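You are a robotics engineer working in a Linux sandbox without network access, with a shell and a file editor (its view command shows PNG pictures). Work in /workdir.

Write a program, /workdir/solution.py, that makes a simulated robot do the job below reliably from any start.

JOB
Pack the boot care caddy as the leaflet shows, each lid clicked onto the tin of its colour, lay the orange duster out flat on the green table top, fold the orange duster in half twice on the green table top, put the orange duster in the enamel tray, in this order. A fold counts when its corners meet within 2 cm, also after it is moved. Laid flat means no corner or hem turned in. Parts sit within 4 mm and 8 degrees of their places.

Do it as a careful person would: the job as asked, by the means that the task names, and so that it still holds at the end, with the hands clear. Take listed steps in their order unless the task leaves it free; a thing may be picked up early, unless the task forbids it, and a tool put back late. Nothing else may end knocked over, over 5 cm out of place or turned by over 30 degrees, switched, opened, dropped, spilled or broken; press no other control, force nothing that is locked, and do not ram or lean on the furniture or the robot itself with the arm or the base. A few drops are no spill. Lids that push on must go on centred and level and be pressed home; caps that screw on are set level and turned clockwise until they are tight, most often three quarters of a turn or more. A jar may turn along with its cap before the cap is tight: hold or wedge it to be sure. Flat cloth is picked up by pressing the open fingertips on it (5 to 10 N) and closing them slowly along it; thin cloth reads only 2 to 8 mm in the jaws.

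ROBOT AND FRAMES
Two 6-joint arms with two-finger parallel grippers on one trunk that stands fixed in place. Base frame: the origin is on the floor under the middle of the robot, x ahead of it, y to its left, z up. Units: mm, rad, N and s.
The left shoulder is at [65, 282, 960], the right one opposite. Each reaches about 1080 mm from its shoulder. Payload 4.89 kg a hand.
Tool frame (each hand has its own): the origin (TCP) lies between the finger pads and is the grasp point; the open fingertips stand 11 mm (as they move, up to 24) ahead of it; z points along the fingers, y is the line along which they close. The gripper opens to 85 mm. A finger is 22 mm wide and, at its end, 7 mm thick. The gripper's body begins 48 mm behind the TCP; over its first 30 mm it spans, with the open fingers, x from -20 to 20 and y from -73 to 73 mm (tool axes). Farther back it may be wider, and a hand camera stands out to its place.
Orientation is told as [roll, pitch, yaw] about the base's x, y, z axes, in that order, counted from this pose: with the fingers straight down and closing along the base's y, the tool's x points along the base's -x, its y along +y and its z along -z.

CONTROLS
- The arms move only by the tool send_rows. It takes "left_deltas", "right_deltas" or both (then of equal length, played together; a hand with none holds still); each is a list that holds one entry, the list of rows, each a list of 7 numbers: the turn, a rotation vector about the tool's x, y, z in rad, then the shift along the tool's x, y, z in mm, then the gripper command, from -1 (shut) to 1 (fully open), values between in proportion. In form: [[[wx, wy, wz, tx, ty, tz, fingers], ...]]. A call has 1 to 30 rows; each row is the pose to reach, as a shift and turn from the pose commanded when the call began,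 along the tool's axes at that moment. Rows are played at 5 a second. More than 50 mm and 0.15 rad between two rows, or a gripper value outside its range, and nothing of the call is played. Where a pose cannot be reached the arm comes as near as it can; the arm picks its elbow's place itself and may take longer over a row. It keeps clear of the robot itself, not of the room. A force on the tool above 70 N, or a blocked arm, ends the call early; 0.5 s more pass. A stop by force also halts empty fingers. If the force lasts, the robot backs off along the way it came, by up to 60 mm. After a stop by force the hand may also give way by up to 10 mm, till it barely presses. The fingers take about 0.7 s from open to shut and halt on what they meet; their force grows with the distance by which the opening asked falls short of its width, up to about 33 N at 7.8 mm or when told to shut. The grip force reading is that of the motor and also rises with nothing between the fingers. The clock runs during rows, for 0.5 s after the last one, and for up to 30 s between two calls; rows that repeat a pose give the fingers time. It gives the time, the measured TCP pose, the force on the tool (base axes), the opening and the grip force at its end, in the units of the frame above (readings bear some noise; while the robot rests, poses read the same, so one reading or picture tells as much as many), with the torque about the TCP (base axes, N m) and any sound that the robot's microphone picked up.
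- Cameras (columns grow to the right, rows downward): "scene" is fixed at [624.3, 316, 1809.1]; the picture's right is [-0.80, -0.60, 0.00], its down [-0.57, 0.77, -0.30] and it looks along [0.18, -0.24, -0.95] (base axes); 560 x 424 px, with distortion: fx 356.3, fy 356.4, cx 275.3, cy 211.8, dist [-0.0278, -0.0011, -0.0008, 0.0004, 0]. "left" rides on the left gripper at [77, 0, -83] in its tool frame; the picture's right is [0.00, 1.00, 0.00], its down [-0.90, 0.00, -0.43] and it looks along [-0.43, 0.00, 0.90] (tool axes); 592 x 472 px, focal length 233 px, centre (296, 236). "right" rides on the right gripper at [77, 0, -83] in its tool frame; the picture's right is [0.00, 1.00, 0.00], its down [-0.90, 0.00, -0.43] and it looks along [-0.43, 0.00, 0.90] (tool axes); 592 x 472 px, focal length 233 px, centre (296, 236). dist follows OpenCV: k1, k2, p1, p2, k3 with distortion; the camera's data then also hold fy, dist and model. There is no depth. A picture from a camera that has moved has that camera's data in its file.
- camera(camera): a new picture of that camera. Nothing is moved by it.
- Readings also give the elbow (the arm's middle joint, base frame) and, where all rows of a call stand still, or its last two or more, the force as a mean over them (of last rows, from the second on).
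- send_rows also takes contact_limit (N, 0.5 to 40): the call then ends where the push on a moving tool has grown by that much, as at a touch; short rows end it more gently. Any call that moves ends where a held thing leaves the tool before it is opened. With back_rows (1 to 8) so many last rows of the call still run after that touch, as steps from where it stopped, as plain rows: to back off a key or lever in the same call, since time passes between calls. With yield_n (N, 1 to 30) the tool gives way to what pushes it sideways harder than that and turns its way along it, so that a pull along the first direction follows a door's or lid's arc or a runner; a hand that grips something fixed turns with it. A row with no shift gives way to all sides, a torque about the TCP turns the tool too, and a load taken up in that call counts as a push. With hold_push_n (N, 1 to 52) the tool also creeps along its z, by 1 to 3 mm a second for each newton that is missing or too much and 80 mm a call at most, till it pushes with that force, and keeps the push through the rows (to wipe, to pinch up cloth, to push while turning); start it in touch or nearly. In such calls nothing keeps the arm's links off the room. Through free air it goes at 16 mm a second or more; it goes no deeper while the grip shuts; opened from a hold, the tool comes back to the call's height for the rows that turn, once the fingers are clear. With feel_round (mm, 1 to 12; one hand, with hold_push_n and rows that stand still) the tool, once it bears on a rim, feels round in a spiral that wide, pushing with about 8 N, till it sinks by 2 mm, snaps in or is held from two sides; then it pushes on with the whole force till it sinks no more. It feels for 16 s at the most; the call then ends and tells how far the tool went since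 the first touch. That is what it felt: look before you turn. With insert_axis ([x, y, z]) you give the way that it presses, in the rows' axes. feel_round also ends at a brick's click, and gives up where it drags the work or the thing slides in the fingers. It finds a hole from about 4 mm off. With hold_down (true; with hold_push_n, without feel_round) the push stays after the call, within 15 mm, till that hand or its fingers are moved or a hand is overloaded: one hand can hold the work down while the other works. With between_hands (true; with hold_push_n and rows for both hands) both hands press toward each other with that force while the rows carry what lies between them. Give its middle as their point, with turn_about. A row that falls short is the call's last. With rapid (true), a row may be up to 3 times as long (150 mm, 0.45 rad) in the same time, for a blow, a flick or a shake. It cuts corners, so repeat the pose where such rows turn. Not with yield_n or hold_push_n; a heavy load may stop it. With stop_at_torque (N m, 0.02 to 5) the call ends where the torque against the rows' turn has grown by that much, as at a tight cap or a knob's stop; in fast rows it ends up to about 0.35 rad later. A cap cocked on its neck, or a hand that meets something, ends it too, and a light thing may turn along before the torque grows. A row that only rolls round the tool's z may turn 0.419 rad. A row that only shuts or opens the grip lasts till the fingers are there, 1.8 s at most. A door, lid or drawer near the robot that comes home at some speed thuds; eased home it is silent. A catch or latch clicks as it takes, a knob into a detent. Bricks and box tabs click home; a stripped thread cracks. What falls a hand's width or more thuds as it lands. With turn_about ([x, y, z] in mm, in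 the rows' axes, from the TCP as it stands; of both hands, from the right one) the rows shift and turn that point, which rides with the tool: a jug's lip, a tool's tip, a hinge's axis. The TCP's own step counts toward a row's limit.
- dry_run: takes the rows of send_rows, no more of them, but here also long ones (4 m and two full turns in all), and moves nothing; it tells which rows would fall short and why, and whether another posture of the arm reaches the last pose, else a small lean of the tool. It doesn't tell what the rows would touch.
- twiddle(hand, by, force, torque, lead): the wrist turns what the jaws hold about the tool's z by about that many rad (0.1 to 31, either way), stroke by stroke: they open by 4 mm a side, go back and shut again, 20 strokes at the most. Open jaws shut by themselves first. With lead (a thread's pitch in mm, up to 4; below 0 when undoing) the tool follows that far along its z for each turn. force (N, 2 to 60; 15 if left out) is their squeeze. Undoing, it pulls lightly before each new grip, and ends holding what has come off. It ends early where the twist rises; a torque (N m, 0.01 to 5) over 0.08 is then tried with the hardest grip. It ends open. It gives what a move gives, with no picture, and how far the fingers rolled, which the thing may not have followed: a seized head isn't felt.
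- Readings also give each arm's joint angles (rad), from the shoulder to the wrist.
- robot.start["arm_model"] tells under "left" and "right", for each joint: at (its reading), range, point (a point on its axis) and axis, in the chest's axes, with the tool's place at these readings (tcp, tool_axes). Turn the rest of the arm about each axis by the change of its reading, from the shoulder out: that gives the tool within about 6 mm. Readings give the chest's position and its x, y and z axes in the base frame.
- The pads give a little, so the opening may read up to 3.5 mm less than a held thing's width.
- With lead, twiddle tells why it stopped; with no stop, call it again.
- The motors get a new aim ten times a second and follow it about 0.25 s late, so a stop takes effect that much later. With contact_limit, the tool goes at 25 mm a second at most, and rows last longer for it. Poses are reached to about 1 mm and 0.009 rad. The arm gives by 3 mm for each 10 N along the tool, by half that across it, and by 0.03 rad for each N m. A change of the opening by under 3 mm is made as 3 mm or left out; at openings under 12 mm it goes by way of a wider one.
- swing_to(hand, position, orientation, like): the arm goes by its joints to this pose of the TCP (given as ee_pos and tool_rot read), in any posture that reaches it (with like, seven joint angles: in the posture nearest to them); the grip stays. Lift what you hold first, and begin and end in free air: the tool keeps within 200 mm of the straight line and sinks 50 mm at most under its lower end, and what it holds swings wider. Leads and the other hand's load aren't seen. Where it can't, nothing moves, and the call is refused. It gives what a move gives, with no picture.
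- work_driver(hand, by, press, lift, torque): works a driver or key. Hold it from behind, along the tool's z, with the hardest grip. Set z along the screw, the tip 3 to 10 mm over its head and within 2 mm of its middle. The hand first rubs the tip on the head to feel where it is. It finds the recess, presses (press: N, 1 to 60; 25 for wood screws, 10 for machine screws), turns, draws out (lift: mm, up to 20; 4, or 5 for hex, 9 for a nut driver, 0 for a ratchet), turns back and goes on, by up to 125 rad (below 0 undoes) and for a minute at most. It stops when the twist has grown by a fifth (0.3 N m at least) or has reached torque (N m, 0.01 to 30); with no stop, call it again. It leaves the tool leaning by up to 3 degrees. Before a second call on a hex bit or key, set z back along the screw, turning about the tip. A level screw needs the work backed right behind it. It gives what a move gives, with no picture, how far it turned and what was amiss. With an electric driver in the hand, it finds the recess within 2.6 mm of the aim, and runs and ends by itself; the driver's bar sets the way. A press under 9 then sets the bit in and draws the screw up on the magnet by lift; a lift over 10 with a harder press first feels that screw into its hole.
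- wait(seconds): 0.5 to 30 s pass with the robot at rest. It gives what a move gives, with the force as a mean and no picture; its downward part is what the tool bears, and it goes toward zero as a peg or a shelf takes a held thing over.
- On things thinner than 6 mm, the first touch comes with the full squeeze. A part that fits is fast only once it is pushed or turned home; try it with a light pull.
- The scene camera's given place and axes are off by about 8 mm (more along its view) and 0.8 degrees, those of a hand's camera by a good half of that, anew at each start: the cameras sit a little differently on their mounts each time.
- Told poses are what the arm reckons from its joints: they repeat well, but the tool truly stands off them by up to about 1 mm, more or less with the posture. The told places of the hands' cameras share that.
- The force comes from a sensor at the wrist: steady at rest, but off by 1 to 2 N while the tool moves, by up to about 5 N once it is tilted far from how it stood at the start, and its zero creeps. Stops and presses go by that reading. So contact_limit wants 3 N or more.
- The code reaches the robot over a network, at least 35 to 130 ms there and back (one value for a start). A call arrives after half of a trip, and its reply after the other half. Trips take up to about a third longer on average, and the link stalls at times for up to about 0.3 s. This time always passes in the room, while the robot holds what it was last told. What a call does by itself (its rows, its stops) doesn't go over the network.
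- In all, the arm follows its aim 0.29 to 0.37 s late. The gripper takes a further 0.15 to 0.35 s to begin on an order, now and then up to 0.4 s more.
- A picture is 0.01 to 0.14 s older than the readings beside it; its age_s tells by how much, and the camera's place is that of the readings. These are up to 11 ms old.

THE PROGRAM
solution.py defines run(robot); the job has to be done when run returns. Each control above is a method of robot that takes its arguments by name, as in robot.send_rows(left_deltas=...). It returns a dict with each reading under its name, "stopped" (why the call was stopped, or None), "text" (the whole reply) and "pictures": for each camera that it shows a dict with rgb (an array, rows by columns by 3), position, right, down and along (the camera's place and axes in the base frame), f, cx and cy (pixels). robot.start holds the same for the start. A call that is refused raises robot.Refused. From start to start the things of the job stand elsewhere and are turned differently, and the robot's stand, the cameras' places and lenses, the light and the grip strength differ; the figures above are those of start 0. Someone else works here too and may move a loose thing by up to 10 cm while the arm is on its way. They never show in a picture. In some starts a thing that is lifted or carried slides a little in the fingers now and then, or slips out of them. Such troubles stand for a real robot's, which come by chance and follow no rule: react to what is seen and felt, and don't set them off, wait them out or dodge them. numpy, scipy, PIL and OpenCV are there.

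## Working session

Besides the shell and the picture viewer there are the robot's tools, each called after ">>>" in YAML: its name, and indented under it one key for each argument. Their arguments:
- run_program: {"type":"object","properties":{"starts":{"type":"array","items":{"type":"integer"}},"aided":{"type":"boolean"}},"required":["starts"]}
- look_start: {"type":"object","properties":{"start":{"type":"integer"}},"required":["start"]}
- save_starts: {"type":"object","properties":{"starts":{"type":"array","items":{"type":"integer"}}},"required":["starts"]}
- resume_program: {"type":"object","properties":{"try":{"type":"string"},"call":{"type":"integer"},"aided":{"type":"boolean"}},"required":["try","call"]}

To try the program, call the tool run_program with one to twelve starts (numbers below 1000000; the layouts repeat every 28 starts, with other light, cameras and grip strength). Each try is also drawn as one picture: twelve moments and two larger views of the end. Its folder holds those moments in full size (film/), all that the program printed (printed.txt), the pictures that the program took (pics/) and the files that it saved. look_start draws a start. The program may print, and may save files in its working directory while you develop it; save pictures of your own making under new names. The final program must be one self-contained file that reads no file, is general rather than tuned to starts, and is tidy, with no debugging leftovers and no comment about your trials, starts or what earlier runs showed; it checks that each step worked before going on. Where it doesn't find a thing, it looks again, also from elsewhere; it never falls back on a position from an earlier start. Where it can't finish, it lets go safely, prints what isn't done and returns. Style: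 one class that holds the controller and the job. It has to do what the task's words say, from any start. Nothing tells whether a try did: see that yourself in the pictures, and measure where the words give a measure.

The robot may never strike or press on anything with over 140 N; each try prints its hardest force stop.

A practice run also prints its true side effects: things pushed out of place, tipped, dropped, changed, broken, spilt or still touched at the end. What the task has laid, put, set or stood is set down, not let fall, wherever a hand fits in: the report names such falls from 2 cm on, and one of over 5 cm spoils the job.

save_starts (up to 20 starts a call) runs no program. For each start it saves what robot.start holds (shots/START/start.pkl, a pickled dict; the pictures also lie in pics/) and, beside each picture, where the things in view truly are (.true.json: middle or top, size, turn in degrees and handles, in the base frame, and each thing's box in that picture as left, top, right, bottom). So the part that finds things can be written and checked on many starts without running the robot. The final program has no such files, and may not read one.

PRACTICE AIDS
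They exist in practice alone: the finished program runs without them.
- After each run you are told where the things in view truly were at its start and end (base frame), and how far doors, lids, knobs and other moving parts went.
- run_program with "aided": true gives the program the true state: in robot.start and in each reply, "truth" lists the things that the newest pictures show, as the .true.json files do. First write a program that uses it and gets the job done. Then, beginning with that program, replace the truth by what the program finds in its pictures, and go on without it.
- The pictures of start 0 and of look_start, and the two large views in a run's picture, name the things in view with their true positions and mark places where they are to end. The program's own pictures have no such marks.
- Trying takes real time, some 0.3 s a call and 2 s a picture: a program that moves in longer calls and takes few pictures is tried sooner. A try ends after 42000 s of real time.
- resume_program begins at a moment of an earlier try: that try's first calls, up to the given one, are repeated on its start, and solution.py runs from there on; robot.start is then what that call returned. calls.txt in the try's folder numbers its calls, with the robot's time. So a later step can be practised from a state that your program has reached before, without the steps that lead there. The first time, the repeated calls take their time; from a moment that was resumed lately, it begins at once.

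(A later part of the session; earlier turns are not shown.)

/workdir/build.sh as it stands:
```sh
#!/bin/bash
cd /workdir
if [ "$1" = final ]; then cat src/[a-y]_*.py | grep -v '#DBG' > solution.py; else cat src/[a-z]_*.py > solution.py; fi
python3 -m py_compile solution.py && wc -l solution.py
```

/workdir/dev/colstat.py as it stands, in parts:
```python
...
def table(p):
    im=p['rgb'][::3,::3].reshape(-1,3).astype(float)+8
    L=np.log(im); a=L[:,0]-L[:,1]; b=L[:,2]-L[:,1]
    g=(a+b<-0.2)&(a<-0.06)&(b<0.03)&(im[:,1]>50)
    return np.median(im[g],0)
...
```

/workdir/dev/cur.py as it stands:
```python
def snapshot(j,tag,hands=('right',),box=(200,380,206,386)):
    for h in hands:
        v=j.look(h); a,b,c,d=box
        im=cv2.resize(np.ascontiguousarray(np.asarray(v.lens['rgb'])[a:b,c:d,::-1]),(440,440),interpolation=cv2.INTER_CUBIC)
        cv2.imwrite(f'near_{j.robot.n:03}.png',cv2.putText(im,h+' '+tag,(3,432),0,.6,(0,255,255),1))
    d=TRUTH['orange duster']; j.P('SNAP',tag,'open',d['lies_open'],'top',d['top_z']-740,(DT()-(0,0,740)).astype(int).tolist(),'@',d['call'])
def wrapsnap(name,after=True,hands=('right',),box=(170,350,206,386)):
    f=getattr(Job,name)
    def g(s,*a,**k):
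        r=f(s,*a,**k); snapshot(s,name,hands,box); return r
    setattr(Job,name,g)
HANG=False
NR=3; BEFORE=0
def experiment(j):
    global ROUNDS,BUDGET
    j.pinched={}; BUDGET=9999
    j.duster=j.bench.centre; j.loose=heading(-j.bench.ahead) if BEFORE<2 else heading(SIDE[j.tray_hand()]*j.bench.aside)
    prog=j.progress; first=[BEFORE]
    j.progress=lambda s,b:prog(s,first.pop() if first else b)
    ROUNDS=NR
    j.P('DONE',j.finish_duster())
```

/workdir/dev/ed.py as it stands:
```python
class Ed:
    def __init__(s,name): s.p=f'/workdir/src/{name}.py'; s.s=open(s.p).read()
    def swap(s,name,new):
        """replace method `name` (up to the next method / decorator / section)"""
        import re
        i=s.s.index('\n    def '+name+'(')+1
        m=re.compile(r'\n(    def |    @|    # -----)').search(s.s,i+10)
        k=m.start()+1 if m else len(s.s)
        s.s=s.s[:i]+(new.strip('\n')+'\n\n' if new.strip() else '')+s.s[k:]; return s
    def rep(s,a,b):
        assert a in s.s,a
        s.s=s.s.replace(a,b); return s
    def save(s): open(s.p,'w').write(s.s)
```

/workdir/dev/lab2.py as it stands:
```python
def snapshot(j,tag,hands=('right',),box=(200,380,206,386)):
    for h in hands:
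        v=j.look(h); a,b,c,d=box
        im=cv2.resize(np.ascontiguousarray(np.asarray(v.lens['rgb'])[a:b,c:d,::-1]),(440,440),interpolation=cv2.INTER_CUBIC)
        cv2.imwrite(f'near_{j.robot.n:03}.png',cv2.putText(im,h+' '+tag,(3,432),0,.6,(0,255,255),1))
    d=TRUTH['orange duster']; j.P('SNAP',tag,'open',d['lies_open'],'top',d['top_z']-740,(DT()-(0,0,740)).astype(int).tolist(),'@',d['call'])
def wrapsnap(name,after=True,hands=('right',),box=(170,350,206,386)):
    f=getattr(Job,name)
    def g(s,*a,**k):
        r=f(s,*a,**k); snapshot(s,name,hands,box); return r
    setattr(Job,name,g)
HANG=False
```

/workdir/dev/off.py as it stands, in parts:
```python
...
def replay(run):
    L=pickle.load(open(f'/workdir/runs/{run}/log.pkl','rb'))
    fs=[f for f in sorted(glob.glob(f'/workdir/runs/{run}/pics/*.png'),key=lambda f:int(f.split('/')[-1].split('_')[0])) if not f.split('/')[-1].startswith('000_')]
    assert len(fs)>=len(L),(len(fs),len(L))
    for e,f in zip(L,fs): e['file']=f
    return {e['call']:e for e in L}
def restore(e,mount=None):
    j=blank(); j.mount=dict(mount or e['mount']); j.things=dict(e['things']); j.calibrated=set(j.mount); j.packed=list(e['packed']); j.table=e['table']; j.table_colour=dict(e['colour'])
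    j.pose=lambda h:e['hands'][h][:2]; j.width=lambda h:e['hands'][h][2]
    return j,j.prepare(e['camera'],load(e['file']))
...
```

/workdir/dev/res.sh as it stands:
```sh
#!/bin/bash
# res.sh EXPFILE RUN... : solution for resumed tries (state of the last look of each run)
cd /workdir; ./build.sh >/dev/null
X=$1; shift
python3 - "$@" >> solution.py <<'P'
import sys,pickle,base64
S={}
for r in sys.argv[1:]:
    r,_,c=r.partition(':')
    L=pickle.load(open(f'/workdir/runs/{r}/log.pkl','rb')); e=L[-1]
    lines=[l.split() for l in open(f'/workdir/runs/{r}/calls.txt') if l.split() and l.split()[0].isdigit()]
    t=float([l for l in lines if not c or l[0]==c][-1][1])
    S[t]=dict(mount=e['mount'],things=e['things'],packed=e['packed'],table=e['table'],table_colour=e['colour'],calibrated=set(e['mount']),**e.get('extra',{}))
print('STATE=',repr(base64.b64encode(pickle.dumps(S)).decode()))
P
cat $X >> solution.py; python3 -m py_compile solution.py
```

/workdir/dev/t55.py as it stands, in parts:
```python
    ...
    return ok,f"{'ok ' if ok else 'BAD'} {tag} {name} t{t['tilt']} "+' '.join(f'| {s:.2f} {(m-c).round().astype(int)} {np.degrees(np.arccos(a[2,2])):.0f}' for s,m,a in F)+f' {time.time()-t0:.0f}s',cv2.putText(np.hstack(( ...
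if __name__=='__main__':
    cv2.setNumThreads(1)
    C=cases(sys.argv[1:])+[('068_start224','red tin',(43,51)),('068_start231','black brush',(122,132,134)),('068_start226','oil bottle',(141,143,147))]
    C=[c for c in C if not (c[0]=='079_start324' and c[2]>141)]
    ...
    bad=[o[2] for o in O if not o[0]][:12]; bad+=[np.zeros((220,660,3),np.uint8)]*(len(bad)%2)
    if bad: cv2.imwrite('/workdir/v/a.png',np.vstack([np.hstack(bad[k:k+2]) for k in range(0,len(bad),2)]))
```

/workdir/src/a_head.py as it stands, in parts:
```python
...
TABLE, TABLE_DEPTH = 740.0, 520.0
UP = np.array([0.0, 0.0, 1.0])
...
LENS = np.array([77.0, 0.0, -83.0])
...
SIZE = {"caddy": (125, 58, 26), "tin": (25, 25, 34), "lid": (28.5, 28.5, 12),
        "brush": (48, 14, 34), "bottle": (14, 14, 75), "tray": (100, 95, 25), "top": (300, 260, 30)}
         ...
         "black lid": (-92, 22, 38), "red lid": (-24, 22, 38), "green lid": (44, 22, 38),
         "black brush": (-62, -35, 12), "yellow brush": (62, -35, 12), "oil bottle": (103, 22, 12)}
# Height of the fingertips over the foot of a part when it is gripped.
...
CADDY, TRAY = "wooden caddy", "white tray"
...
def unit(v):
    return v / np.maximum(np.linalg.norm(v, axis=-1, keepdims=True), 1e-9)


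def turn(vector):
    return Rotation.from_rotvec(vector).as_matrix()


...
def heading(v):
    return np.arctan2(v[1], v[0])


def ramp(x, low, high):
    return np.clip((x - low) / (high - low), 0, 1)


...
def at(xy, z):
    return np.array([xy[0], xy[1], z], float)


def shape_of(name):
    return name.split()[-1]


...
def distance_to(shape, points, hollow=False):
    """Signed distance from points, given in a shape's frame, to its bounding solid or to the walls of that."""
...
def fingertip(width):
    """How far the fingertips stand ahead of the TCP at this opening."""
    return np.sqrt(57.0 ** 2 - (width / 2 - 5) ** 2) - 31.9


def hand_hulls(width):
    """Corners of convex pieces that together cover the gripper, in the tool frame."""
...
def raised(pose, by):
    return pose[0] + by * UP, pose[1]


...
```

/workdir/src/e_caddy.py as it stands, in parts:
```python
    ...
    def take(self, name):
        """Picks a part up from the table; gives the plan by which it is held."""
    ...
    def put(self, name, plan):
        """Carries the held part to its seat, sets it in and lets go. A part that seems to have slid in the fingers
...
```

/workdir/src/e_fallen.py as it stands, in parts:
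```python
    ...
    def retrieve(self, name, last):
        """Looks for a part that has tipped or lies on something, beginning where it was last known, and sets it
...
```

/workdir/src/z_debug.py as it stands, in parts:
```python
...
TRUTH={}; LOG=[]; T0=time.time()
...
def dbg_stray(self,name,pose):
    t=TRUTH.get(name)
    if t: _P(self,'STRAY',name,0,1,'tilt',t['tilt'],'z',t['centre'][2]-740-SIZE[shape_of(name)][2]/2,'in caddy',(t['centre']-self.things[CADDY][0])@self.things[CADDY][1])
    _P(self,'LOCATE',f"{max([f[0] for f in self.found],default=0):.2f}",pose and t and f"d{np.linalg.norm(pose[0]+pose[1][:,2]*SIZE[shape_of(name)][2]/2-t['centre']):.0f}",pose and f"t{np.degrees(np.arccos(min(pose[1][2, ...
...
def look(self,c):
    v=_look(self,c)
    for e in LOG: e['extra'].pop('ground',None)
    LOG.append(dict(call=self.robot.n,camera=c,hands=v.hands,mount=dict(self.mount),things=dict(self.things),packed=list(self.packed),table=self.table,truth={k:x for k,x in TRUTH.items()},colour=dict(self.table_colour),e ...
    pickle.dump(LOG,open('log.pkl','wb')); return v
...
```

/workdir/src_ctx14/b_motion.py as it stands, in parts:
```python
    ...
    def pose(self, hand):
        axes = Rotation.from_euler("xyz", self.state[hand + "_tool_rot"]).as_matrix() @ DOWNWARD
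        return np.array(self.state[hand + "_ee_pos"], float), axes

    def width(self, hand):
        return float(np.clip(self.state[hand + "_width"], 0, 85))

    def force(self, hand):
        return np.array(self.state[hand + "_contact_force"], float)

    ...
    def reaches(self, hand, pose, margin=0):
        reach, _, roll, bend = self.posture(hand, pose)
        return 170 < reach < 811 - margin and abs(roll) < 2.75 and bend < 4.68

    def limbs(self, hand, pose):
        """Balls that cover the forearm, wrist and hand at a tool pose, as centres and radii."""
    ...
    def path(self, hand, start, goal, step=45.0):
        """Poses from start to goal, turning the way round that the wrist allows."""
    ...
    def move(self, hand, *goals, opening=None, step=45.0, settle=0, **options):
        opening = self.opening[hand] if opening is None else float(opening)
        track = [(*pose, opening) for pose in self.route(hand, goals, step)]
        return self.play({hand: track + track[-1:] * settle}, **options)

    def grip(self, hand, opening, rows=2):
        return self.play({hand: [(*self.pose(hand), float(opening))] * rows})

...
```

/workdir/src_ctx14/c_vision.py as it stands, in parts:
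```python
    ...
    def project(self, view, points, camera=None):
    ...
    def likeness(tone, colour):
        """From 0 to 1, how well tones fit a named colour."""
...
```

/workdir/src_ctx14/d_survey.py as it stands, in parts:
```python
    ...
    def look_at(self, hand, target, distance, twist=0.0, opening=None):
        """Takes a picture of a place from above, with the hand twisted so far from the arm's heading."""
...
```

```bash
cd /workdir; grep -n "" runs/080_start342/dbg.txt | sed -n '/^[0-9]*:330 /,/^[0-9]*:352 /p' | cut -c1-250 | head -20; grep -n -i "stop" runs/080_start337/dbg.txt | grep -v "contact\|touch" | cut -c1-220 | head; cat > dev/t57.py <<'E'
from t55 import *
if __name__=='__main__':
    cv2.setNumThreads(1)
    C=[('080_start337','black brush',c) for c in (416,438)]+[('080_start342','black brush',c) for c in (594,622,698)]+[('080_start352','black brush',c) for c in (396,477,527,562)]+[('080_start357','black brush',c) for c in (364,397)]+[('080_start337','yellow brush',709)]
    O=Pool(2).map(one,C)
    for o in O: print(re.sub(' +',' ',o[1]))
    bad=[o[2] for o in O]
    cv2.imwrite('/workdir/v/a.png',np.vstack([np.hstack(bad[k:k+2]) for k in range(0,len(bad),2)]))
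E
cd dev; OMP_NUM_THREADS=1 python3 t57.py
```

```text
86:330 t=575 r=561 STRAY red lid 0 1 tilt 90 z 22.0 in caddy [  0.6 273.7  28. ]
87:330 t=575 r=561 LOCATE 1.05 d1 t90
88:330 t=575 r=566 goal 0.0 2011
89:330 t=575 r=566 righting red lid [(array([681.8, 186.1, 774.7]), array([48.5,  5.3, -0. ])), (array([676.6, 200.7, 759.2]), array([ 32.4, -26.1,   0. ]))] 57.0
90:333 t=597 r=579 caught red lid False [  2.8 -20.5  18.3] F [ 0.9 -1.1  1.3] w 75.3
91:341 t=610 r=595 STRAY red lid 0 1 tilt 90 z 22.0 in caddy [  0.6 273.7  28. ]
92:341 t=610 r=595 LOCATE 1.03 d2 t90
93:341 t=610 r=601 goal 0.0 1989
94:341 t=610 r=601 righting red lid [(array([682.8, 183.2, 773.4]), array([56.6,  5.7, -0. ])), (array([679.3, 209.3, 761.7]), array([-30.5, -11.7,   0. ]))] 57.0
95:344 t=630 r=613 caught red lid False [  4.3 -37.1  24.3] F [ 0.8 -1.6  1.6] w 75.3
96:352 t=643 r=630 STRAY red lid 0 1 tilt 90 z 22.0 in caddy [  0.6 273.7  28. ]
145:   [486 t=1137.9] stopped in row 2 (left hand): the held thing left the tool; the commanded pose is now the measured one
191:   [585 t=1418.1] stops so far: 1, the hardest at 82 N | stopped in row 2 (left hand): the force on the tool passed its limit at 82 N (the readings are from after the stop); the commanded pose is now the measured one
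192:   [586 t=1419.2] stops so far: 1, the hardest at 82 N
194:   [587 t=1420.7] stops so far: 1, the hardest at 82 N
198:   [589 t=1438.8] stops so far: 1, the hardest at 82 N
200:   [590 t=1439.8] stops so far: 1, the hardest at 82 N
201:   [591 t=1441.6] stops so far: 1, the hardest at 82 N
204:   [593 t=1443.1] stops so far: 1, the hardest at 82 N
205:   [594 t=1444.2] stops so far: 2, the hardest at 82 N | stopped in row 2 (left hand): the force on the tool passed its limit at 80 N (the readings are from after the stop); the commanded pose is now the measured one
206:   [595 t=1445.3] stops so far: 2, the hardest at 82 N
ok 337:416 black brush t85 | 0.77 [3 3 0] 92 | 0.30 [147 -1 30] 82 5s
BAD 337:438 black brush t85 | 1.06 [-1 2 18] 21 | 0.25 [125 28 33] 40 5s
ok 342:594 black brush t85 | 0.85 [1 2 6] 73 | 0.24 [250 27 36] 65 6s
BAD 342:622 black brush t87 | 0.66 [4 3 2] 69 | 0.19 [239 -6 41] 54 6s
BAD 342:698 black brush t85 | 0.91 [3 2 5] 69 | 0.18 [267 -39 40] 60 6s
BAD 352:396 black brush t85 | 1.25 [-1 1 -3] 5 | 0.50 [-40 -12 2] 32 6s
BAD 352:477 black brush t85 | 0.67 [ 0 -4 3] 1 | 0.35 [-152 -17 28] 35 6s
BAD 352:527 black brush t85 | 0.76 [-2 -5 6] 15 | 0.23 [-225 -27 48] 66 6s
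BAD 352:562 black brush t85 | 0.75 [4 1 7] 16 | 0.06 [ 283 -113 4] 2 6s
ok 357:364 black brush t85 | 0.98 [2 2 3] 89 | 0.47 [ 23 -40 20] 24 6s
BAD 357:397 black brush t85 | 0.72 [32 -7 18] 6 | 0.72 [ 6 1 14] 44 6s
ok 337:709 yellow brush t10 | 0.96 [-6 1 1] 23 | 0.51 [15 41 -4] 25 5s
```

View /workdir/v/a.png

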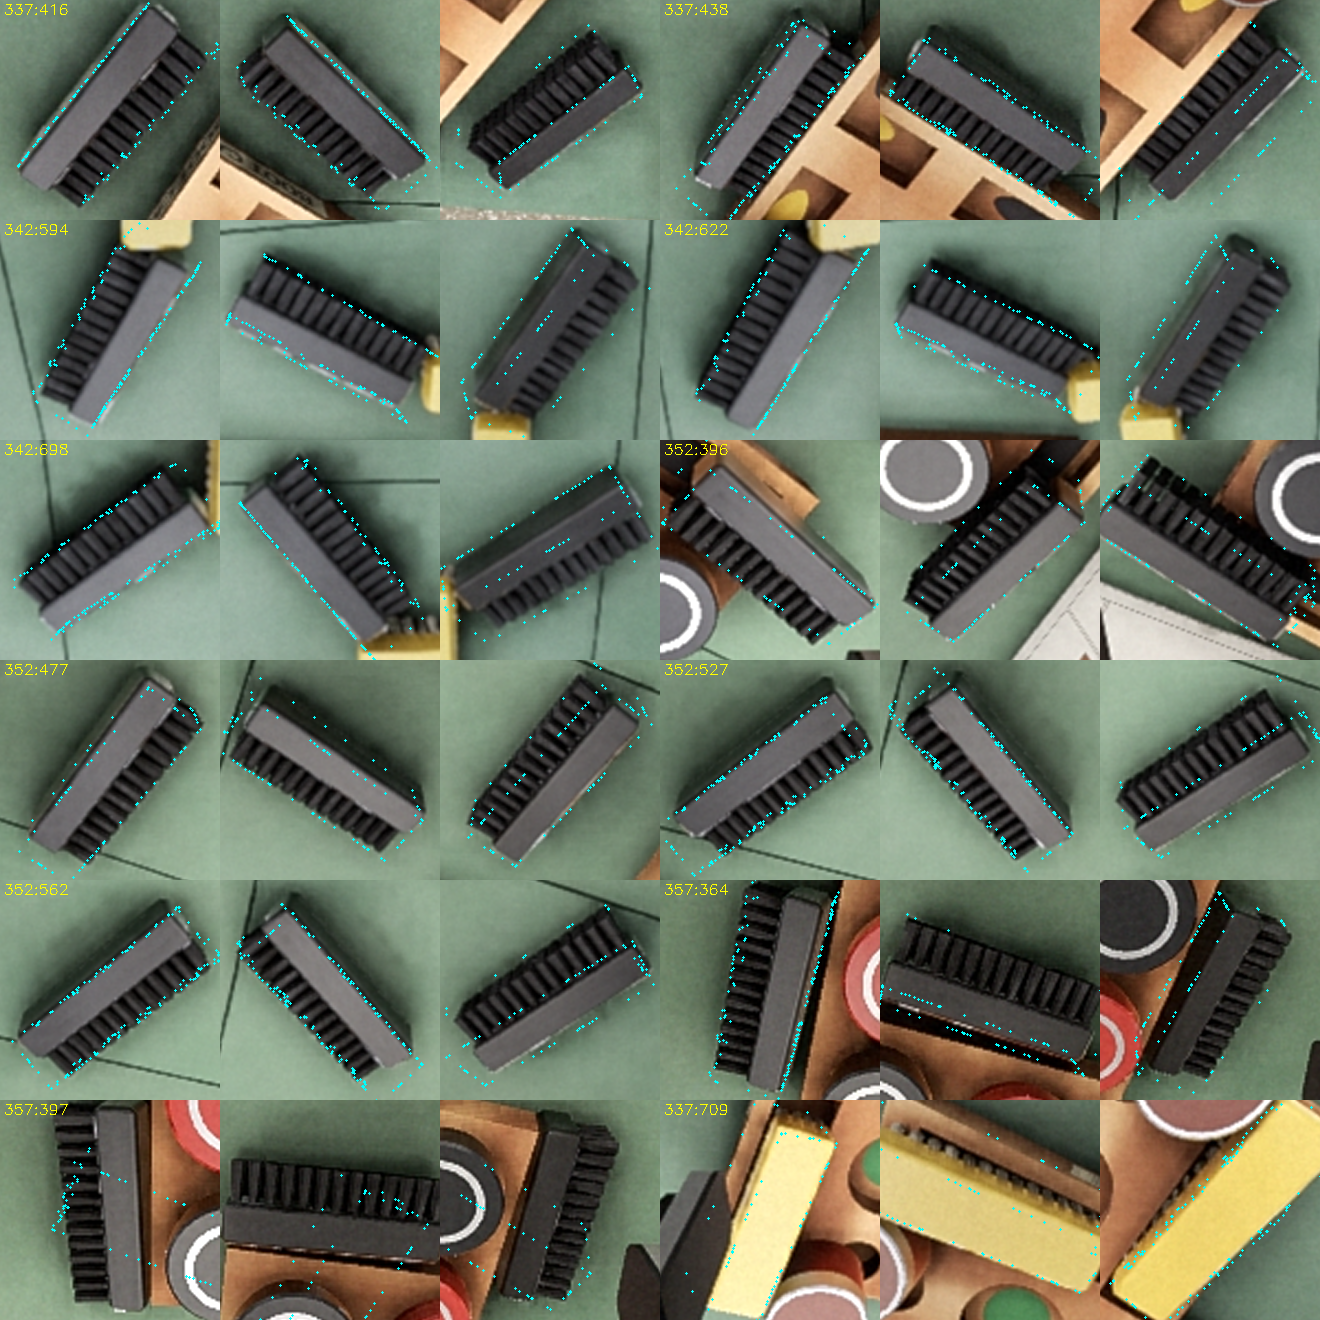

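```bash
cd /workdir; sed -n '183,200p' runs/080_start337/dbg.txt | cut -c1-200; grep -E "^ *(331|332|333|342|343)\b" runs/080_start342/calls.txt | cut -c1-300; cat > dev/t58.py <<'E'
from t55 import *
rows=[]
for run,c in [('080_start337',438),('080_start342',622),('080_start352',477),('080_start357',397)]:
    R=replay(run); cs=[k for k in R if k<=c][-3:]; ims=[]
    for k in cs[:3]:
        j,v=restore(R[k]); c0=np.array(R[cs[-1]]['truth']['black brush']['centre'])
        p=j.project(v,c0); M=np.array([[2.,0,110-2.*p[0]],[0,2.,110-2.*p[1]]])
        g=np.ascontiguousarray(v.tone[...,2]); K=np.ones((7,7),np.uint8)
        val=cv2.blur(cv2.morphologyEx(g,cv2.MORPH_BLACKHAT,K),(5,5))
        ims.append(cv2.warpAffine(np.dstack([j.likeness(v.tone,'black'),ramp(val,0,.25),ramp(cv2.blur(g,(5,5)),0,-2)])*255,M,(220,220)).astype(np.uint8))
        ims.append(cv2.warpAffine(np.dstack([ramp(val,0.04,.1)*ramp(cv2.blur(g,(5,5)),-.4,-.7)]*3)*255,M,(220,220)).astype(np.uint8))
    rows.append(np.hstack(ims))
cv2.imwrite('/workdir/v/a.png',np.vstack(rows))
E
cd dev; python3 t58.py
```

```text
574 t=1390 r=1461  caddy ('sup 0.94 shown 0.39', 'err [-0.6  0.6  0. ] yaw -0.2 tilt 0.0/0 @574')
577 t=1394 r=1467 touch yellow brush [ 4.1 -1.2 28.9] F [-0.9 -1.2  3.4] w 27.6
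578 t=1395 r=1469 pushed yellow brush [ 4.5 -0.9 28.9] F [-2.6 -0.3  9.6] w 27.6
   [579 t=1411.9] the left tool went since the first touch: [2.8, -4.6, 0.0]
579 t=1412 r=1496 felt yellow brush [ 7.4 -5.7 29. ] F [2.3 1.8 5.4] w 27.6
580 t=1413 r=1498 touch yellow brush [ 6.7 -6.3 29.2] F [-0.2 -0.1  0.3] w 27.6
583 t=1416 r=1501  inhand yellow brush e 0.83 s 0.33 d [-1.6 -0.9 -0. ] 0.0 | e 0.62 s 0.67 d [ -7.   -0.5 -15.3] -15.2 | exp err [ -1.2  -1.2 -18.1] yaw -0.1 tilt 0.1/1 @583
583 t=1416 r=1501  caddy ('sup 0.79 shown 0.45', 'err [-0.6  0.7  0. ] yaw -0.3 tilt 0.0/0 @583')
   [585 t=1418.1] stops so far: 1, the hardest at 82 N | stopped in row 2 (left hand): the force on the tool passed its limit at 82 N (the readings are from after the stop); the commanded pose is now 
   [586 t=1419.2] stops so far: 1, the hardest at 82 N
586 t=1419 r=1506 touch yellow brush [ 7.9  4.3 43.5] F [-0.2  0.4  0.8] w 28.0
   [587 t=1420.7] stops so far: 1, the hardest at 82 N
587 t=1421 r=1508 pushed yellow brush [ 8.2  4.8 43. ] F [-1.4  1.3  8.7] w 28.0
   [588 t=1437.7] the left tool went since the first touch: [2.5, 4.7, -1.2] | stops so far: 1, the hardest at 82 N
588 t=1438 r=1537 felt yellow brush [10.4  9.1 42. ] F [ 0.4 -0.9  5.4] w 27.6
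   [589 t=1438.8] stops so far: 1, the hardest at 82 N
589 t=1439 r=1538 touch yellow brush [10.2  9.2 42. ] F [ 0.2 -0.5  1.1] w 27.6
   [590 t=1439.8] stops so far: 1, the hardest at 82 N
331 593.8 s send_rows
332 595.8 s send_rows
333 596.6 s send_rows
342 627.9 s send_rows
343 629.1 s send_rows
```

View /workdir/v/a.png

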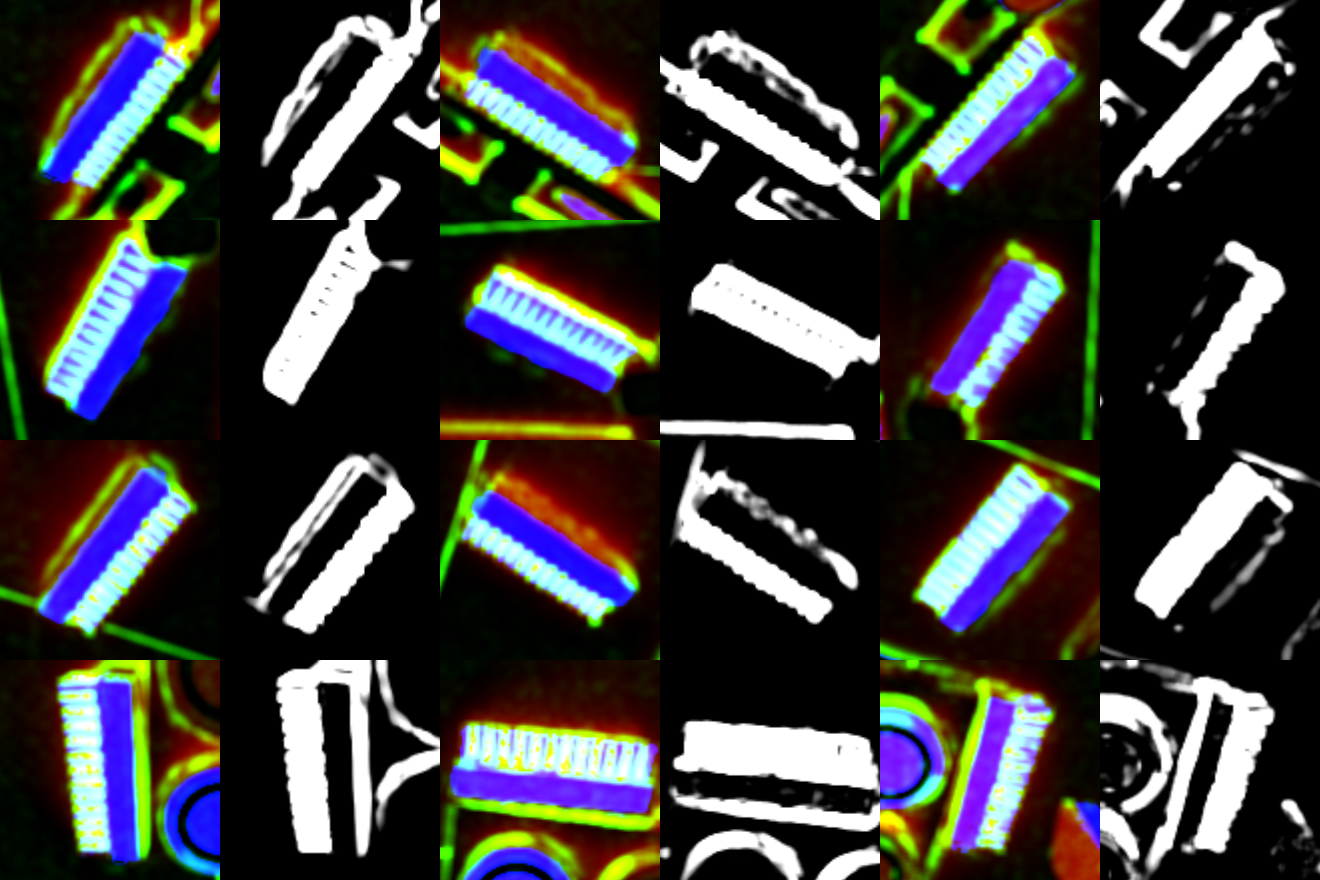

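```bash
cd /workdir; cat dev/x.sh; cat dev/state.py 2>/dev/null | head -30; cat > /tmp/e4.py <<'E'
import sys; sys.path.insert(0,'/workdir/dev')
from ed import Ed
e=Ed('e_fallen')
e.swap('evidence','''
    def evidence(self, view, look):
        """From -1 upward, how much each pixel of a view speaks for a part with this look."""
        light, blue, kernel = np.log(view.image[..., 1]), np.log(view.image[..., 2]), np.ones((7, 7), np.uint8)
        if look == "ring":
            return 5 * ramp(cv2.morphologyEx(blue, cv2.MORPH_TOPHAT, kernel), 0.03, 0.15) * ramp(blue, -0.1, 0.1) - 1
        ground = np.maximum(self.likeness(view.tone, "table"), self.likeness(view.tone, "cloth"))
        striped = (ramp(cv2.blur(cv2.morphologyEx(light, cv2.MORPH_BLACKHAT, kernel), (5, 5)), 0.08, 0.18)
                   * ramp(cv2.blur(light, (5, 5)), -0.3, -0.6))
        if look == "bristles":
            likeness = striped * (1 - ground / 2)
        elif look == "plain black":
            likeness = self.likeness(view.tone, "black") * (1 - striped)
        else:
            likeness = self.likeness(view.tone, look)
        return likeness - (1 - likeness) * (0.3 + 0.7 * ground) * ramp(light, -1.3, -0.6)
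''')
e.rep('''            return total / len(views) - 0.03 * np.maximum(-lowest, apart * lowest) - 0.8 * apart * askew + 0.03 * axes[:, 2, 2]
''','''            return (total / len(views) - 0.03 * np.maximum(-lowest, apart * lowest)
                    - apart * (0.8 * askew + 0.2 * ramp(axes[:, 2, 2], 0.5, 0.9)) + 0.03 * axes[:, 2, 2])
''')
e.rep('chance.uniform(-6 if shape == "brush" else 4, 14)','chance.uniform(0 if shape == "brush" else 4, 14)')
e.rep("+ 0.4 * off","+ 1.1 * off").rep("(fingertip(width) - 10) * tool[:, 2] - middle",'(fingertip(width) - (2 if shape == "brush" else 8)) * tool[:, 2] - middle')
e.rep("contact_limit=5","contact_limit=8").rep("contact_limit=4","contact_limit=6")
e.rep('''            self.move(hand, raised(self.pose(hand), 1))
        self.grip(hand, min(max(self.width(hand), grip.span) + 8, 85))
''','''            self.move(hand, raised(self.pose(hand), 2))
        if caught and abs(put[1][2, 1]) > 0.7:
            self.grip(hand, self.width(hand) + 4)
            self.move(hand, (self.pose(hand)[0] - 30 * unit(at(put[1][:, 2], 0)), put[1]), step=3)
        else:
            self.grip(hand, min(max(self.width(hand), grip.span) + 8, 85))
''')
e.rep("if score > 0.6 else None","if score > 0.65 else None")
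e.save()
Ed('a_head').rep('np.where(z < 20, "bristles", colour)','np.where(z < 20, "bristles", colour.replace("black", "plain black"))').save()
E
python3 /tmp/e4.py; cd dev; OMP_NUM_THREADS=1 python3 t57.py; OMP_NUM_THREADS=1 timeout 400 python3 t55.py 079 | cut -d'|' -f1,2,3 | awk '{print}' | sed -E 's/\| (-?[0-9.]+) \[[^]]*\] [0-9]+ [0-9]+s$/| \1/'
```

```text
#!/bin/bash
# x.sh TEMPLATE RUN:call 'python assignments'
cd /workdir; (cat dev/lab2.py; echo "$3"; cat dev/$1.tmpl) > dev/cur.py; dev/res.sh dev/cur.py $2
ok 337:416 black brush t85 | 0.73 [3 3 2] 93 | 0.30 [133 1 31] 32 6s
BAD 337:438 black brush t85 | 1.03 [0 3 3] 70 | 0.40 [44 23 8] 64 6s
ok 342:594 black brush t85 | 0.85 [2 2 4] 75 | 0.30 [ 110 -141 24] 24 6s
ok 342:622 black brush t87 | 0.79 [0 4 3] 82 | 0.20 [ 108 -172 21] 31 6s
ok 342:698 black brush t85 | 0.97 [3 2 3] 80 | 0.17 [221 -56 40] 43 6s
ok 352:396 black brush t85 | 1.28 [ 1 1 -4] 82 | 0.36 [-74 -26 -1] 71 7s
ok 352:477 black brush t85 | 0.91 [ 0 -2 -3] 88 | 0.35 [-145 -22 29] 41 6s
ok 352:527 black brush t85 | 0.77 [-2 -3 0] 88 | 0.19 [246 -40 3] 89 6s
ok 352:562 black brush t85 | 0.79 [ 2 1 -1] 90 | 0.33 [191 -21 -1] 89 6s
ok 357:364 black brush t85 | 1.12 [1 4 1] 89 | 0.47 [ 21 -38 20] 80 6s
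BAD 357:397 black brush t85 | 0.74 [ 31 -15 16] 12 | 0.52 [36 28 29] 127 6s
BAD 337:709 yellow brush t10 | 1.01 [-4 3 2] 23 | 0.59 [15 41 -3] 22 6s
BAD 309:21 black tin t90 | 0.86 [ 4 -2 2] 108 | 0.25
ok 309:71 red tin t0 | 1.60 [0 1 0] 3 | 0.28
BAD 309:96 red tin t180 | 1.35 [-3 1 5] 167 | 0.30
ok 309:126 green tin t93 | 1.06 [1 0 0] 97 | 0.31
ok 309:156 black lid t0 | 2.67 [ 0 1 -1] 3 | 0.44
ok 309:182 black lid t37 | 1.41 [-1 0 0] 37 | 0.49
ok 309:228 red lid t0 | 2.82 [0 1 0] 3 | 0.79
ok 314:21 black tin t0 | 1.67 [1 0 0] 2 | 0.45
ok 314:72 red tin t90 | 0.85 [1 0 0] 93 | 0.43
ok 314:85 red tin t180 | 1.42 [1 0 2] 178 | 0.17
ok 314:109 green tin t90 | 0.95 [0 1 0] 90 | 0.14
ok 314:139 black lid t0 | 2.30 [0 0 0] 0 | 0.48
ok 314:181 red lid t135 | 1.25 [0 0 1] 138 | 0.52
ok 314:211 green lid t0 | 1.85 [1 1 0] 5 | 0.56
ok 324:21 black tin t180 | 0.93 [ 1 -2 5] 172 | 0.29
ok 324:51 red tin t0 | 1.27 [ 1 -1 0] 1 | 0.13
ok 324:63 red tin t180 | 1.18 [1 0 2] 177 | 0.21
ok 324:93 green tin t0 | 1.76 [1 0 0] 1 | 0.34
BAD 324:141 black lid t0 | 2.00 [ 21 201 0] 180 | 0.52
ok 329:21 black tin t0 | 1.25 [1 1 0] 2 | 0.20
ok 329:59 red tin t0 | 1.14 [ 2 0 -1] 2 | 0.23
ok 329:117 green tin t0 | 1.84 [ 1 0 -1] 1 | 0.16
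BAD 329:158 black lid t54 | 1.20 [2 1 0] 128 | 0.56
ok 329:183 black lid t33 | 2.00 [ 0 0 -1] 31 | 0.61
ok 329:226 red lid t29 | 2.00 [0 0 1] 33 | 0.45
ok 329:256 green lid t0 | 1.96 [1 1 1] 2 | 0.48
BAD 329:298 black brush t150 | 1.18 [ 8 0 -9] 164 | 0.57
ok 329:328 yellow brush t0 | 1.21 [ 1 -1 -3] 3 | 0.42
ok 329:358 oil bottle t90 | 1.69 [1 1 0] 92 | 0.51
BAD 224:51 red tin t0 | 1.58 [4 1 1] 14 | 0.40
ok 231:134 black brush t55 | 1.30 [ 1 2 -1] 44 | 0.24
ok 226:147 oil bottle t90 | 1.71 [ 0 -1 1] 91 | 0.43
```

```bash
cd /workdir; sed -i 's/if score > 0.65 else None/if score > 0.62 else None/' src/e_fallen.py; cat dev/res.sh; cat > dev/x35.tmpl <<'E'
def experiment(j):
    for k in range(NR):
        j.things.pop(NAME,None); j.look('scene'); t=TRUTH[NAME]; j.P('DROP',NAME)
        if t['tilt']<2 and t['foot_top_z'][0]<742: break
        j.P('RESULT',NAME,j.retrieve(NAME,np.array(t['centre'])))
    j.look_at(j.packer,at(j.pose(j.packer)[0],TABLE),270); j.found=[]; j.dbg_stray(NAME,None)
E
dev/x.sh x35 "080_start352:477" 'NAME="black brush";NR=2'
```

```text
#!/bin/bash
# res.sh EXPFILE RUN... : solution for resumed tries (state of the last look of each run)
cd /workdir; ./build.sh >/dev/null
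X=$1; shift
python3 - "$@" >> solution.py <<'P'
import sys,pickle,base64
S={}
for r in sys.argv[1:]:
    r,_,c=r.partition(':')
    L=pickle.load(open(f'/workdir/runs/{r}/log.pkl','rb')); e=L[-1]
    lines=[l.split() for l in open(f'/workdir/runs/{r}/calls.txt') if l.split() and l.split()[0].isdigit()]
    t=float([l for l in lines if not c or l[0]==c][-1][1])
    S[t]=dict(mount=e['mount'],things=e['things'],packed=e['packed'],table=e['table'],table_colour=e['colour'],calibrated=set(e['mount']),**e.get('extra',{}))
print('STATE=',repr(base64.b64encode(pickle.dumps(S)).decode()))
P
cat $X >> solution.py; python3 -m py_compile solution.py
```

>>> resume_program:
  try: "080_start352"
  call: 477
  aided: true

```text
start 352: the program ran to its end; ended at 1010 s after 47 calls; force stops 0; side effects: none; picture: runs/081_start352/film.png
truly, at the start (base frame, mm): boot care caddy middle [390.0, 502.0, 753.0], turned 174.0 degrees; black polish tin middle [329.0, 377.0, 757.0], turned -131.0 degrees; red polish tin middle [705.0, 268.0, 757.0], turned -172.0 degrees; green polish tin middle [361.0, 247.0, 757.0], turned -103.0 degrees; black shoe brush middle [572.0, 257.0, 757.0], turned 99.0 degrees; yellow shoe brush middle [359.0, 309.0, 757.0], turned -3.0 degrees; leather oil bottle middle [648.0, 386.0, 777.0], turned -17.0 degrees; black tin lid middle [447.0, 171.0, 746.0], turned -31.0 degrees; red tin lid middle [318.0, 157.0, 746.0], turned 13.0 degrees; green tin lid middle [472.0, 321.0, 746.0], turned -122.0 degrees; orange duster middle [1020.0, 445.0, 762.0], its own corners [[944.0, 520.0, 744.0], [1028.0, 547.0, 751.0], [1024.0, 371.0, 762.0], [937.0, 374.0, 745.0]], 25% lying open; green table top top [960.0, 350.0, 740.0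], turned 0.0 degrees; tray top [923.0, 227.0, 744.0], turned 7.0 degrees; leaflet middle [495.0, 684.0, 873.0], turned 0.0 degrees
truly, at the end (base frame, mm): boot care caddy middle [390.0, 502.0, 753.0], turned 174.0 degrees; black shoe brush middle [685.0, 484.0, 754.0], turned 107.0 degrees; yellow shoe brush middle [359.0, 309.0, 757.0], turned -3.0 degrees; leather oil bottle middle [648.0, 386.0, 777.0], turned -17.0 degrees; black tin lid middle [478.0, 469.0, 783.0], turned -71.0 degrees; red tin lid middle [412.0, 478.0, 783.0], turned -111.0 degrees; green tin lid middle [344.0, 485.0, 783.0], turned -143.0 degrees; orange duster middle [1020.0, 445.0, 762.0], its own corners [[944.0, 520.0, 744.0], [1028.0, 547.0, 751.0], [1024.0, 371.0, 762.0], [937.0, 374.0, 745.0]], 25% lying open; green table top top [960.0, 350.0, 740.0], turned 0.0 degrees; tray top [923.0, 227.0, 744.0], turned 7.0 degrees; leaflet middle [495.0, 689.0, 873.0], turned -1.0 degrees
```

```bash
cd /workdir; dev/stray.sh 081; grep -h "righting\|caught\|stood" runs/081*/dbg.txt | cut -c1-250
```

```text
===== 081_start352
1 black brush: >7 t85 z-3 (-205,-8) L0.89,d2,t90 g26 T(0.9,w36.8) s-2.7 = True
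19 black brush: >25 t85 z-3 (-319,-11) L1.12,d3,t90 g26 F(15.6,w58.8) >36 t85 z-3 (-379,-18) L1.11,d3,t86 g26 T(2.2,w35.6) s-0.3 = True >47 t85 z-3 (-294,-13) L0.00
  7 t=898 r=623 righting black brush [(array([583.3, 470.2, 778.6]), array([  1.8, -18.6,   0. ])), (array([677.7, 500.2, 780.2]), array([ -2.8, -46.4,   0. ]))] 34
 11 t=919 r=637 caught black brush True [-0.   0.   0.9] F [-0.4 -0.4  1.5] w 36.8
 14 t=929 r=650 stood black brush [ 0.   0.2 -2.7] F [-0.3 -0.4 -2.6] w 36.4
 25 t=949 r=676 righting black brush [(array([715.7, 497.4, 779.3]), array([-6.9, 17.6,  0. ])), (array([636.1, 466.5, 780.2]), array([-12.4,  44.8,   0. ]))] 34
 28 t=963 r=685 caught black brush False [ 4.6  1.2 15.6] F [0.2 0.1 0.3] w 58.8
 36 t=979 r=706 righting black brush [(array([777.6, 486. , 777.9]), array([-26.4,  13.9,   0. ])), (array([653.4, 482.3, 780.1]), array([-10.7, -48.8,   0. ]))] 34
 39 t=994 r=717 caught black brush True [-0.1  0.6  2.2] F [-0.4 -0.2  4.5] w 35.6
 41 t=999 r=723 stood black brush [ 0.2 -0.  -0.3] F [-0.5 -0.7 -3.2] w 34.8
```

```bash
cd /workdir; cat > /tmp/e5.py <<'E'
import sys; sys.path.insert(0,'/workdir/dev')
from ed import Ed
b=Ed('b_motion')
b.swap('room','''
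    def clearance(self, points, things):
        """How far points are from these things and from the leaflets behind the table."""
        gaps = [self.table.back - 35 + 0.25 * (points[:, 2] - TABLE) - points @ self.table.axes[:, 1]]
        gaps += [distance_to(shape_of(name), (points - position) @ axes, name == TRAY) for name, (position, axes) in things.items()]
        return np.min(gaps, 0)

    def room(self, pose, opening, things):
        """How much room the hand has at a pose."""
        hulls = hand_hulls(opening)
        local = np.concatenate([((hull[:, None] + hull) / 2)[np.triu_indices(len(hull))] for hull in hulls] + [[LENS]])
        near = {name: place for name, place in things.items()
                if np.linalg.norm(place[0][:2] - pose[0][:2]) < 130 + SIZE[shape_of(name)][0]}
        gaps = self.clearance(pose[0] + local @ pose[1].T, near)
        return min(gaps[:-1].min(), gaps[-1] - 30)
''').save()
e=Ed('e_fallen')
e.swap('awkwardness','''
    def awkwardness(self, tool, openings):
        """How badly a pose suits the hand at these openings; infinite if it is impossible."""
        if tool[1][2, 2] > -0.34 or not all(self.reaches(self.packer, raised(tool, rise), 3) for rise in (0, 45)):
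            return np.inf
        things = {**self.things, "table top": (at(tool[0], TABLE - SIZE["top"][2]), np.eye(3))}
        room = min(self.room(tool, opening, things) for opening in openings)
        if room < 0:
            return np.inf
        centres, radii = self.limbs(self.packer, tool)
        if any((self.clearance(centres, things) < radii + 5)[:29]):
            return np.inf
        return 20 * (1 + tool[1][2, 2]) - min(room, 8)
''')
e.rep("take=take, width=width, span=span, spare=spare)]","take=take, axes=turn(roll * tool[:, 0]) @ axes, width=width, span=span, spare=spare)]")
e.rep("aside = heading(-grip.take[1][:, 2] @ axes)","aside = heading(-grip.take[1][:, 2] @ grip.axes)").rep("[axes @ up]","[grip.axes @ up]").rep("[2, 2] > -0.42:\n                    continue","[2, 2] > -0.34:\n                    continue")
e.rep("raised(put, 2), [grip.span + 6]","raised(put, 4), [grip.span + 4]")
e.save()
Ed('a_head').rep('"brush": (0, 26, 90)','"brush": (0, 23, 90)').save()
E
python3 /tmp/e5.py; dev/x.sh x35 "080_start352:477" 'NAME="black brush";NR=2'
```

```text
(no output)
```

>>> resume_program:
  try: "080_start352"
  call: 477
  aided: true

```text
start 352: the program ran to its end; ended at 960 s after 32 calls; force stops 0; side effects: none; picture: runs/082_start352/film.png
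truly, at the start (base frame, mm): boot care caddy middle [390.0, 502.0, 753.0], turned 174.0 degrees; black polish tin middle [329.0, 377.0, 757.0], turned -131.0 degrees; red polish tin middle [705.0, 268.0, 757.0], turned -172.0 degrees; green polish tin middle [361.0, 247.0, 757.0], turned -103.0 degrees; black shoe brush middle [572.0, 257.0, 757.0], turned 99.0 degrees; yellow shoe brush middle [359.0, 309.0, 757.0], turned -3.0 degrees; leather oil bottle middle [648.0, 386.0, 777.0], turned -17.0 degrees; black tin lid middle [447.0, 171.0, 746.0], turned -31.0 degrees; red tin lid middle [318.0, 157.0, 746.0], turned 13.0 degrees; green tin lid middle [472.0, 321.0, 746.0], turned -122.0 degrees; orange duster middle [1020.0, 445.0, 762.0], its own corners [[944.0, 520.0, 744.0], [1028.0, 547.0, 751.0], [1024.0, 371.0, 762.0], [937.0, 374.0, 745.0]], 25% lying open; green table top top [960.0, 350.0, 740.0], turned 0.0 degrees; tray top [923.0, 227.0, 744.0], turned 7.0 degrees; leaflet middle [495.0, 684.0, 873.0], turned 0.0 degrees
truly, at the end (base frame, mm): boot care caddy middle [390.0, 502.0, 753.0], turned 174.0 degrees; black shoe brush middle [797.0, 485.0, 754.0], turned -108.0 degrees; yellow shoe brush middle [359.0, 309.0, 757.0], turned -3.0 degrees; leather oil bottle middle [648.0, 386.0, 777.0], turned -17.0 degrees; black tin lid middle [478.0, 469.0, 783.0], turned -71.0 degrees; red tin lid middle [412.0, 478.0, 783.0], turned -111.0 degrees; green tin lid middle [344.0, 485.0, 783.0], turned -143.0 degrees; orange duster middle [1020.0, 445.0, 762.0], its own corners [[944.0, 520.0, 744.0], [1028.0, 547.0, 751.0], [1024.0, 371.0, 762.0], [937.0, 374.0, 745.0]], 25% lying open; green table top top [960.0, 350.0, 740.0], turned 0.0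 degrees; tray top [923.0, 227.0, 744.0], turned 7.0 degrees; enamel tray middle [923.0, 227.0, 752.0], turned 7.0 degrees; leaflet middle [1135.0, 684.0, 873.0], turned 0.0 degrees; leaflet middle [495.0, 684.0, 873.0], turned 0.0 degrees
```

```bash
cd /workdir; dev/stray.sh 082; grep -h "righting\|caught\|stood" runs/082*/dbg.txt | cut -c1-250
```

```text
===== 082_start352
1 black brush: >7 t85 z-3 (-205,-8) L0.90,d3,t89 g90 T(0.1,w34.1) s-0.2 = True
16 black brush: >22 t85 z-3 (-308,-10) L0.90,d2,t89 g90 T(-0.5,w34.1) s-2.2 = True >32 t85 z-3 (-406,-26) L0.00
  7 t=898 r=19 righting black brush [(array([594.9, 484.1, 775.1]), array([ 4.1, -0.3,  0. ])), (array([696.7, 473.4, 775.5]), array([ 5.8,  0.3, -0. ]))] 34
 10 t=913 r=29 caught black brush True [-0.2  0.1  0.1] F [-0.3 -0.4  0.5] w 34.1
 12 t=917 r=34 stood black brush [ 0.6 -0.  -0.2] F [ 0.2 -0.7 -0.3] w 34.1
 22 t=934 r=55 righting black brush [(array([698.8, 475.9, 773.7]), array([ 5.7,  1. , -0. ])), (array([794.5, 481.7, 775.5]), array([ 5.5, -1.8,  0. ]))] 34
 25 t=948 r=64 caught black brush True [-0.  -0.3 -0.5] F [ 0.3 -0.2  0.6] w 34.1
 27 t=952 r=69 stood black brush [ 0.   0.2 -2.2] F [-0.5 -0.9  1.3] w 34.1
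```

```bash
cd /workdir; sed -i 's/"brush": (0, 23, 90)/"brush": (0, 23, 30, 90)/' src/a_head.py; sed -i 's/raised(put, 4), \[grip.span + 4\]/raised(put, 3 + 6 * abs(put[1][2, 1])), [grip.span + 4]/' src/e_fallen.py; dev/x.sh x35 "080_start352:477" 'NAME="black brush";NR=2'
```

```text
(no output)
```

>>> resume_program:
  try: "080_start352"
  call: 477
  aided: true

```text
start 352: the program ran to its end; ended at 1111 s after 79 calls; force stops 0; side effects: none; picture: runs/083_start352/film.png
truly, at the start (base frame, mm): boot care caddy middle [390.0, 502.0, 753.0], turned 174.0 degrees; black polish tin middle [329.0, 377.0, 757.0], turned -131.0 degrees; red polish tin middle [705.0, 268.0, 757.0], turned -172.0 degrees; green polish tin middle [361.0, 247.0, 757.0], turned -103.0 degrees; black shoe brush middle [572.0, 257.0, 757.0], turned 99.0 degrees; yellow shoe brush middle [359.0, 309.0, 757.0], turned -3.0 degrees; leather oil bottle middle [648.0, 386.0, 777.0], turned -17.0 degrees; black tin lid middle [447.0, 171.0, 746.0], turned -31.0 degrees; red tin lid middle [318.0, 157.0, 746.0], turned 13.0 degrees; green tin lid middle [472.0, 321.0, 746.0], turned -122.0 degrees; orange duster middle [1020.0, 445.0, 762.0], its own corners [[944.0, 520.0, 744.0], [1028.0, 547.0, 751.0], [1024.0, 371.0, 762.0], [937.0, 374.0, 745.0]], 25% lying open; green table top top [960.0, 350.0, 740.0], turned 0.0 degrees; tray top [923.0, 227.0, 744.0], turned 7.0 degrees; leaflet middle [495.0, 684.0, 873.0], turned 0.0 degrees
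truly, at the end (base frame, mm): boot care caddy middle [390.0, 502.0, 753.0], turned 174.0 degrees; black polish tin middle [478.0, 469.0, 769.0], turned -148.0 degrees; black shoe brush middle [665.0, 508.0, 757.0], turned -131.0 degrees; yellow shoe brush middle [359.0, 309.0, 757.0], turned -3.0 degrees; leather oil bottle middle [648.0, 386.0, 777.0], turned -17.0 degrees; black tin lid middle [478.0, 469.0, 783.0], turned -71.0 degrees; red tin lid middle [412.0, 478.0, 783.0], turned -111.0 degrees; green tin lid middle [344.0, 485.0, 783.0], turned -143.0 degrees; orange duster middle [1020.0, 445.0, 762.0], its own corners [[944.0, 520.0, 744.0], [1028.0, 547.0, 751.0], [1024.0, 371.0, 762.0], [937.0, 374.0, 745.0]], 25% lying open; green table top top [960.0, 350.0, 740.0], turned 0.0 degrees; tray top [923.0, 227.0, 744.0], turned 7.0 degrees; leaflet middle [495.0, 684.0, 873.0], turned 0.0 degrees
```

```bash
cd /workdir; dev/stray.sh 083; grep -h "righting\|caught\|stood" runs/083*/dbg.txt | cut -c1-250
```

```text
===== 083_start352
1 black brush: >7 t85 z-3 (-205,-8) L0.93,d4,t88 g23 T(0.2,w34.5) s6.3 = True
17 black brush: >23 t180 z0 (-272,-34) L0.57 L0.64,d2,t179 L0.54 L0.59 L0.54 L0.37 L0.13 L0.28 L0.23 L0.25 = False L0.00
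  7 t=898 r=19 righting black brush [(array([594.7, 483. , 773.6]), array([ 5.9,  0.6, -0. ])), (array([710. , 461.8, 769.5]), array([45.7, 49.1, -0. ]))] 34
 10 t=913 r=28 caught black brush True [0.  0.1 0.2] F [ 0.3 -0.1  0.6] w 34.5
 12 t=918 r=34 stood black brush [-0.6  0.8  6.3] F [0.8 1.7 8.4] w 34.1
```

```bash
cd /workdir; cat > dev/x36.tmpl <<'E'
def experiment(j):
    h='left'; N='black brush'
    def peek(tag):
        j.look(h); t=TRUTH[N]; j.P(tag,'tilt',t['tilt'],np.array(t['centre']),t['foot_top_z'],'tcp',j.pose(h)[0],'w',j.width(h),'F',j.force(h))
    j.opening[h]=0.; peek('touch'); R=j.pose(h)[1]; j.P(R*100)
    j.grip(h,j.width(h)+OPEN); peek('open')
    for k in range(3):
        j.move(h,(j.pose(h)[0]-10*unit(at(R[:,2],0))+UP*(k==0)*1.5,R),step=3); peek('back')
E
dev/x.sh x36 "083_start352:489" 'OPEN=4'; head -3 runs/083_start352/calls.txt; sed -n '478,492p' runs/083_start352/calls.txt
```

```text
1 2.7 s send_rows
2 2.7 s camera
3 5.9 s send_rows
478 884.9 s camera
479 890.9 s send_rows
480 890.9 s camera
481 894.5 s send_rows
482 894.6 s camera
483 898.1 s send_rows
484 898.2 s camera
485 908.4 s send_rows
486 910.9 s send_rows
487 912.7 s send_rows
488 916.6 s send_rows
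489 918.4 s send_rows
490 919.4 s send_rows
491 920.9 s send_rows
492 923.9 s send_rows
```

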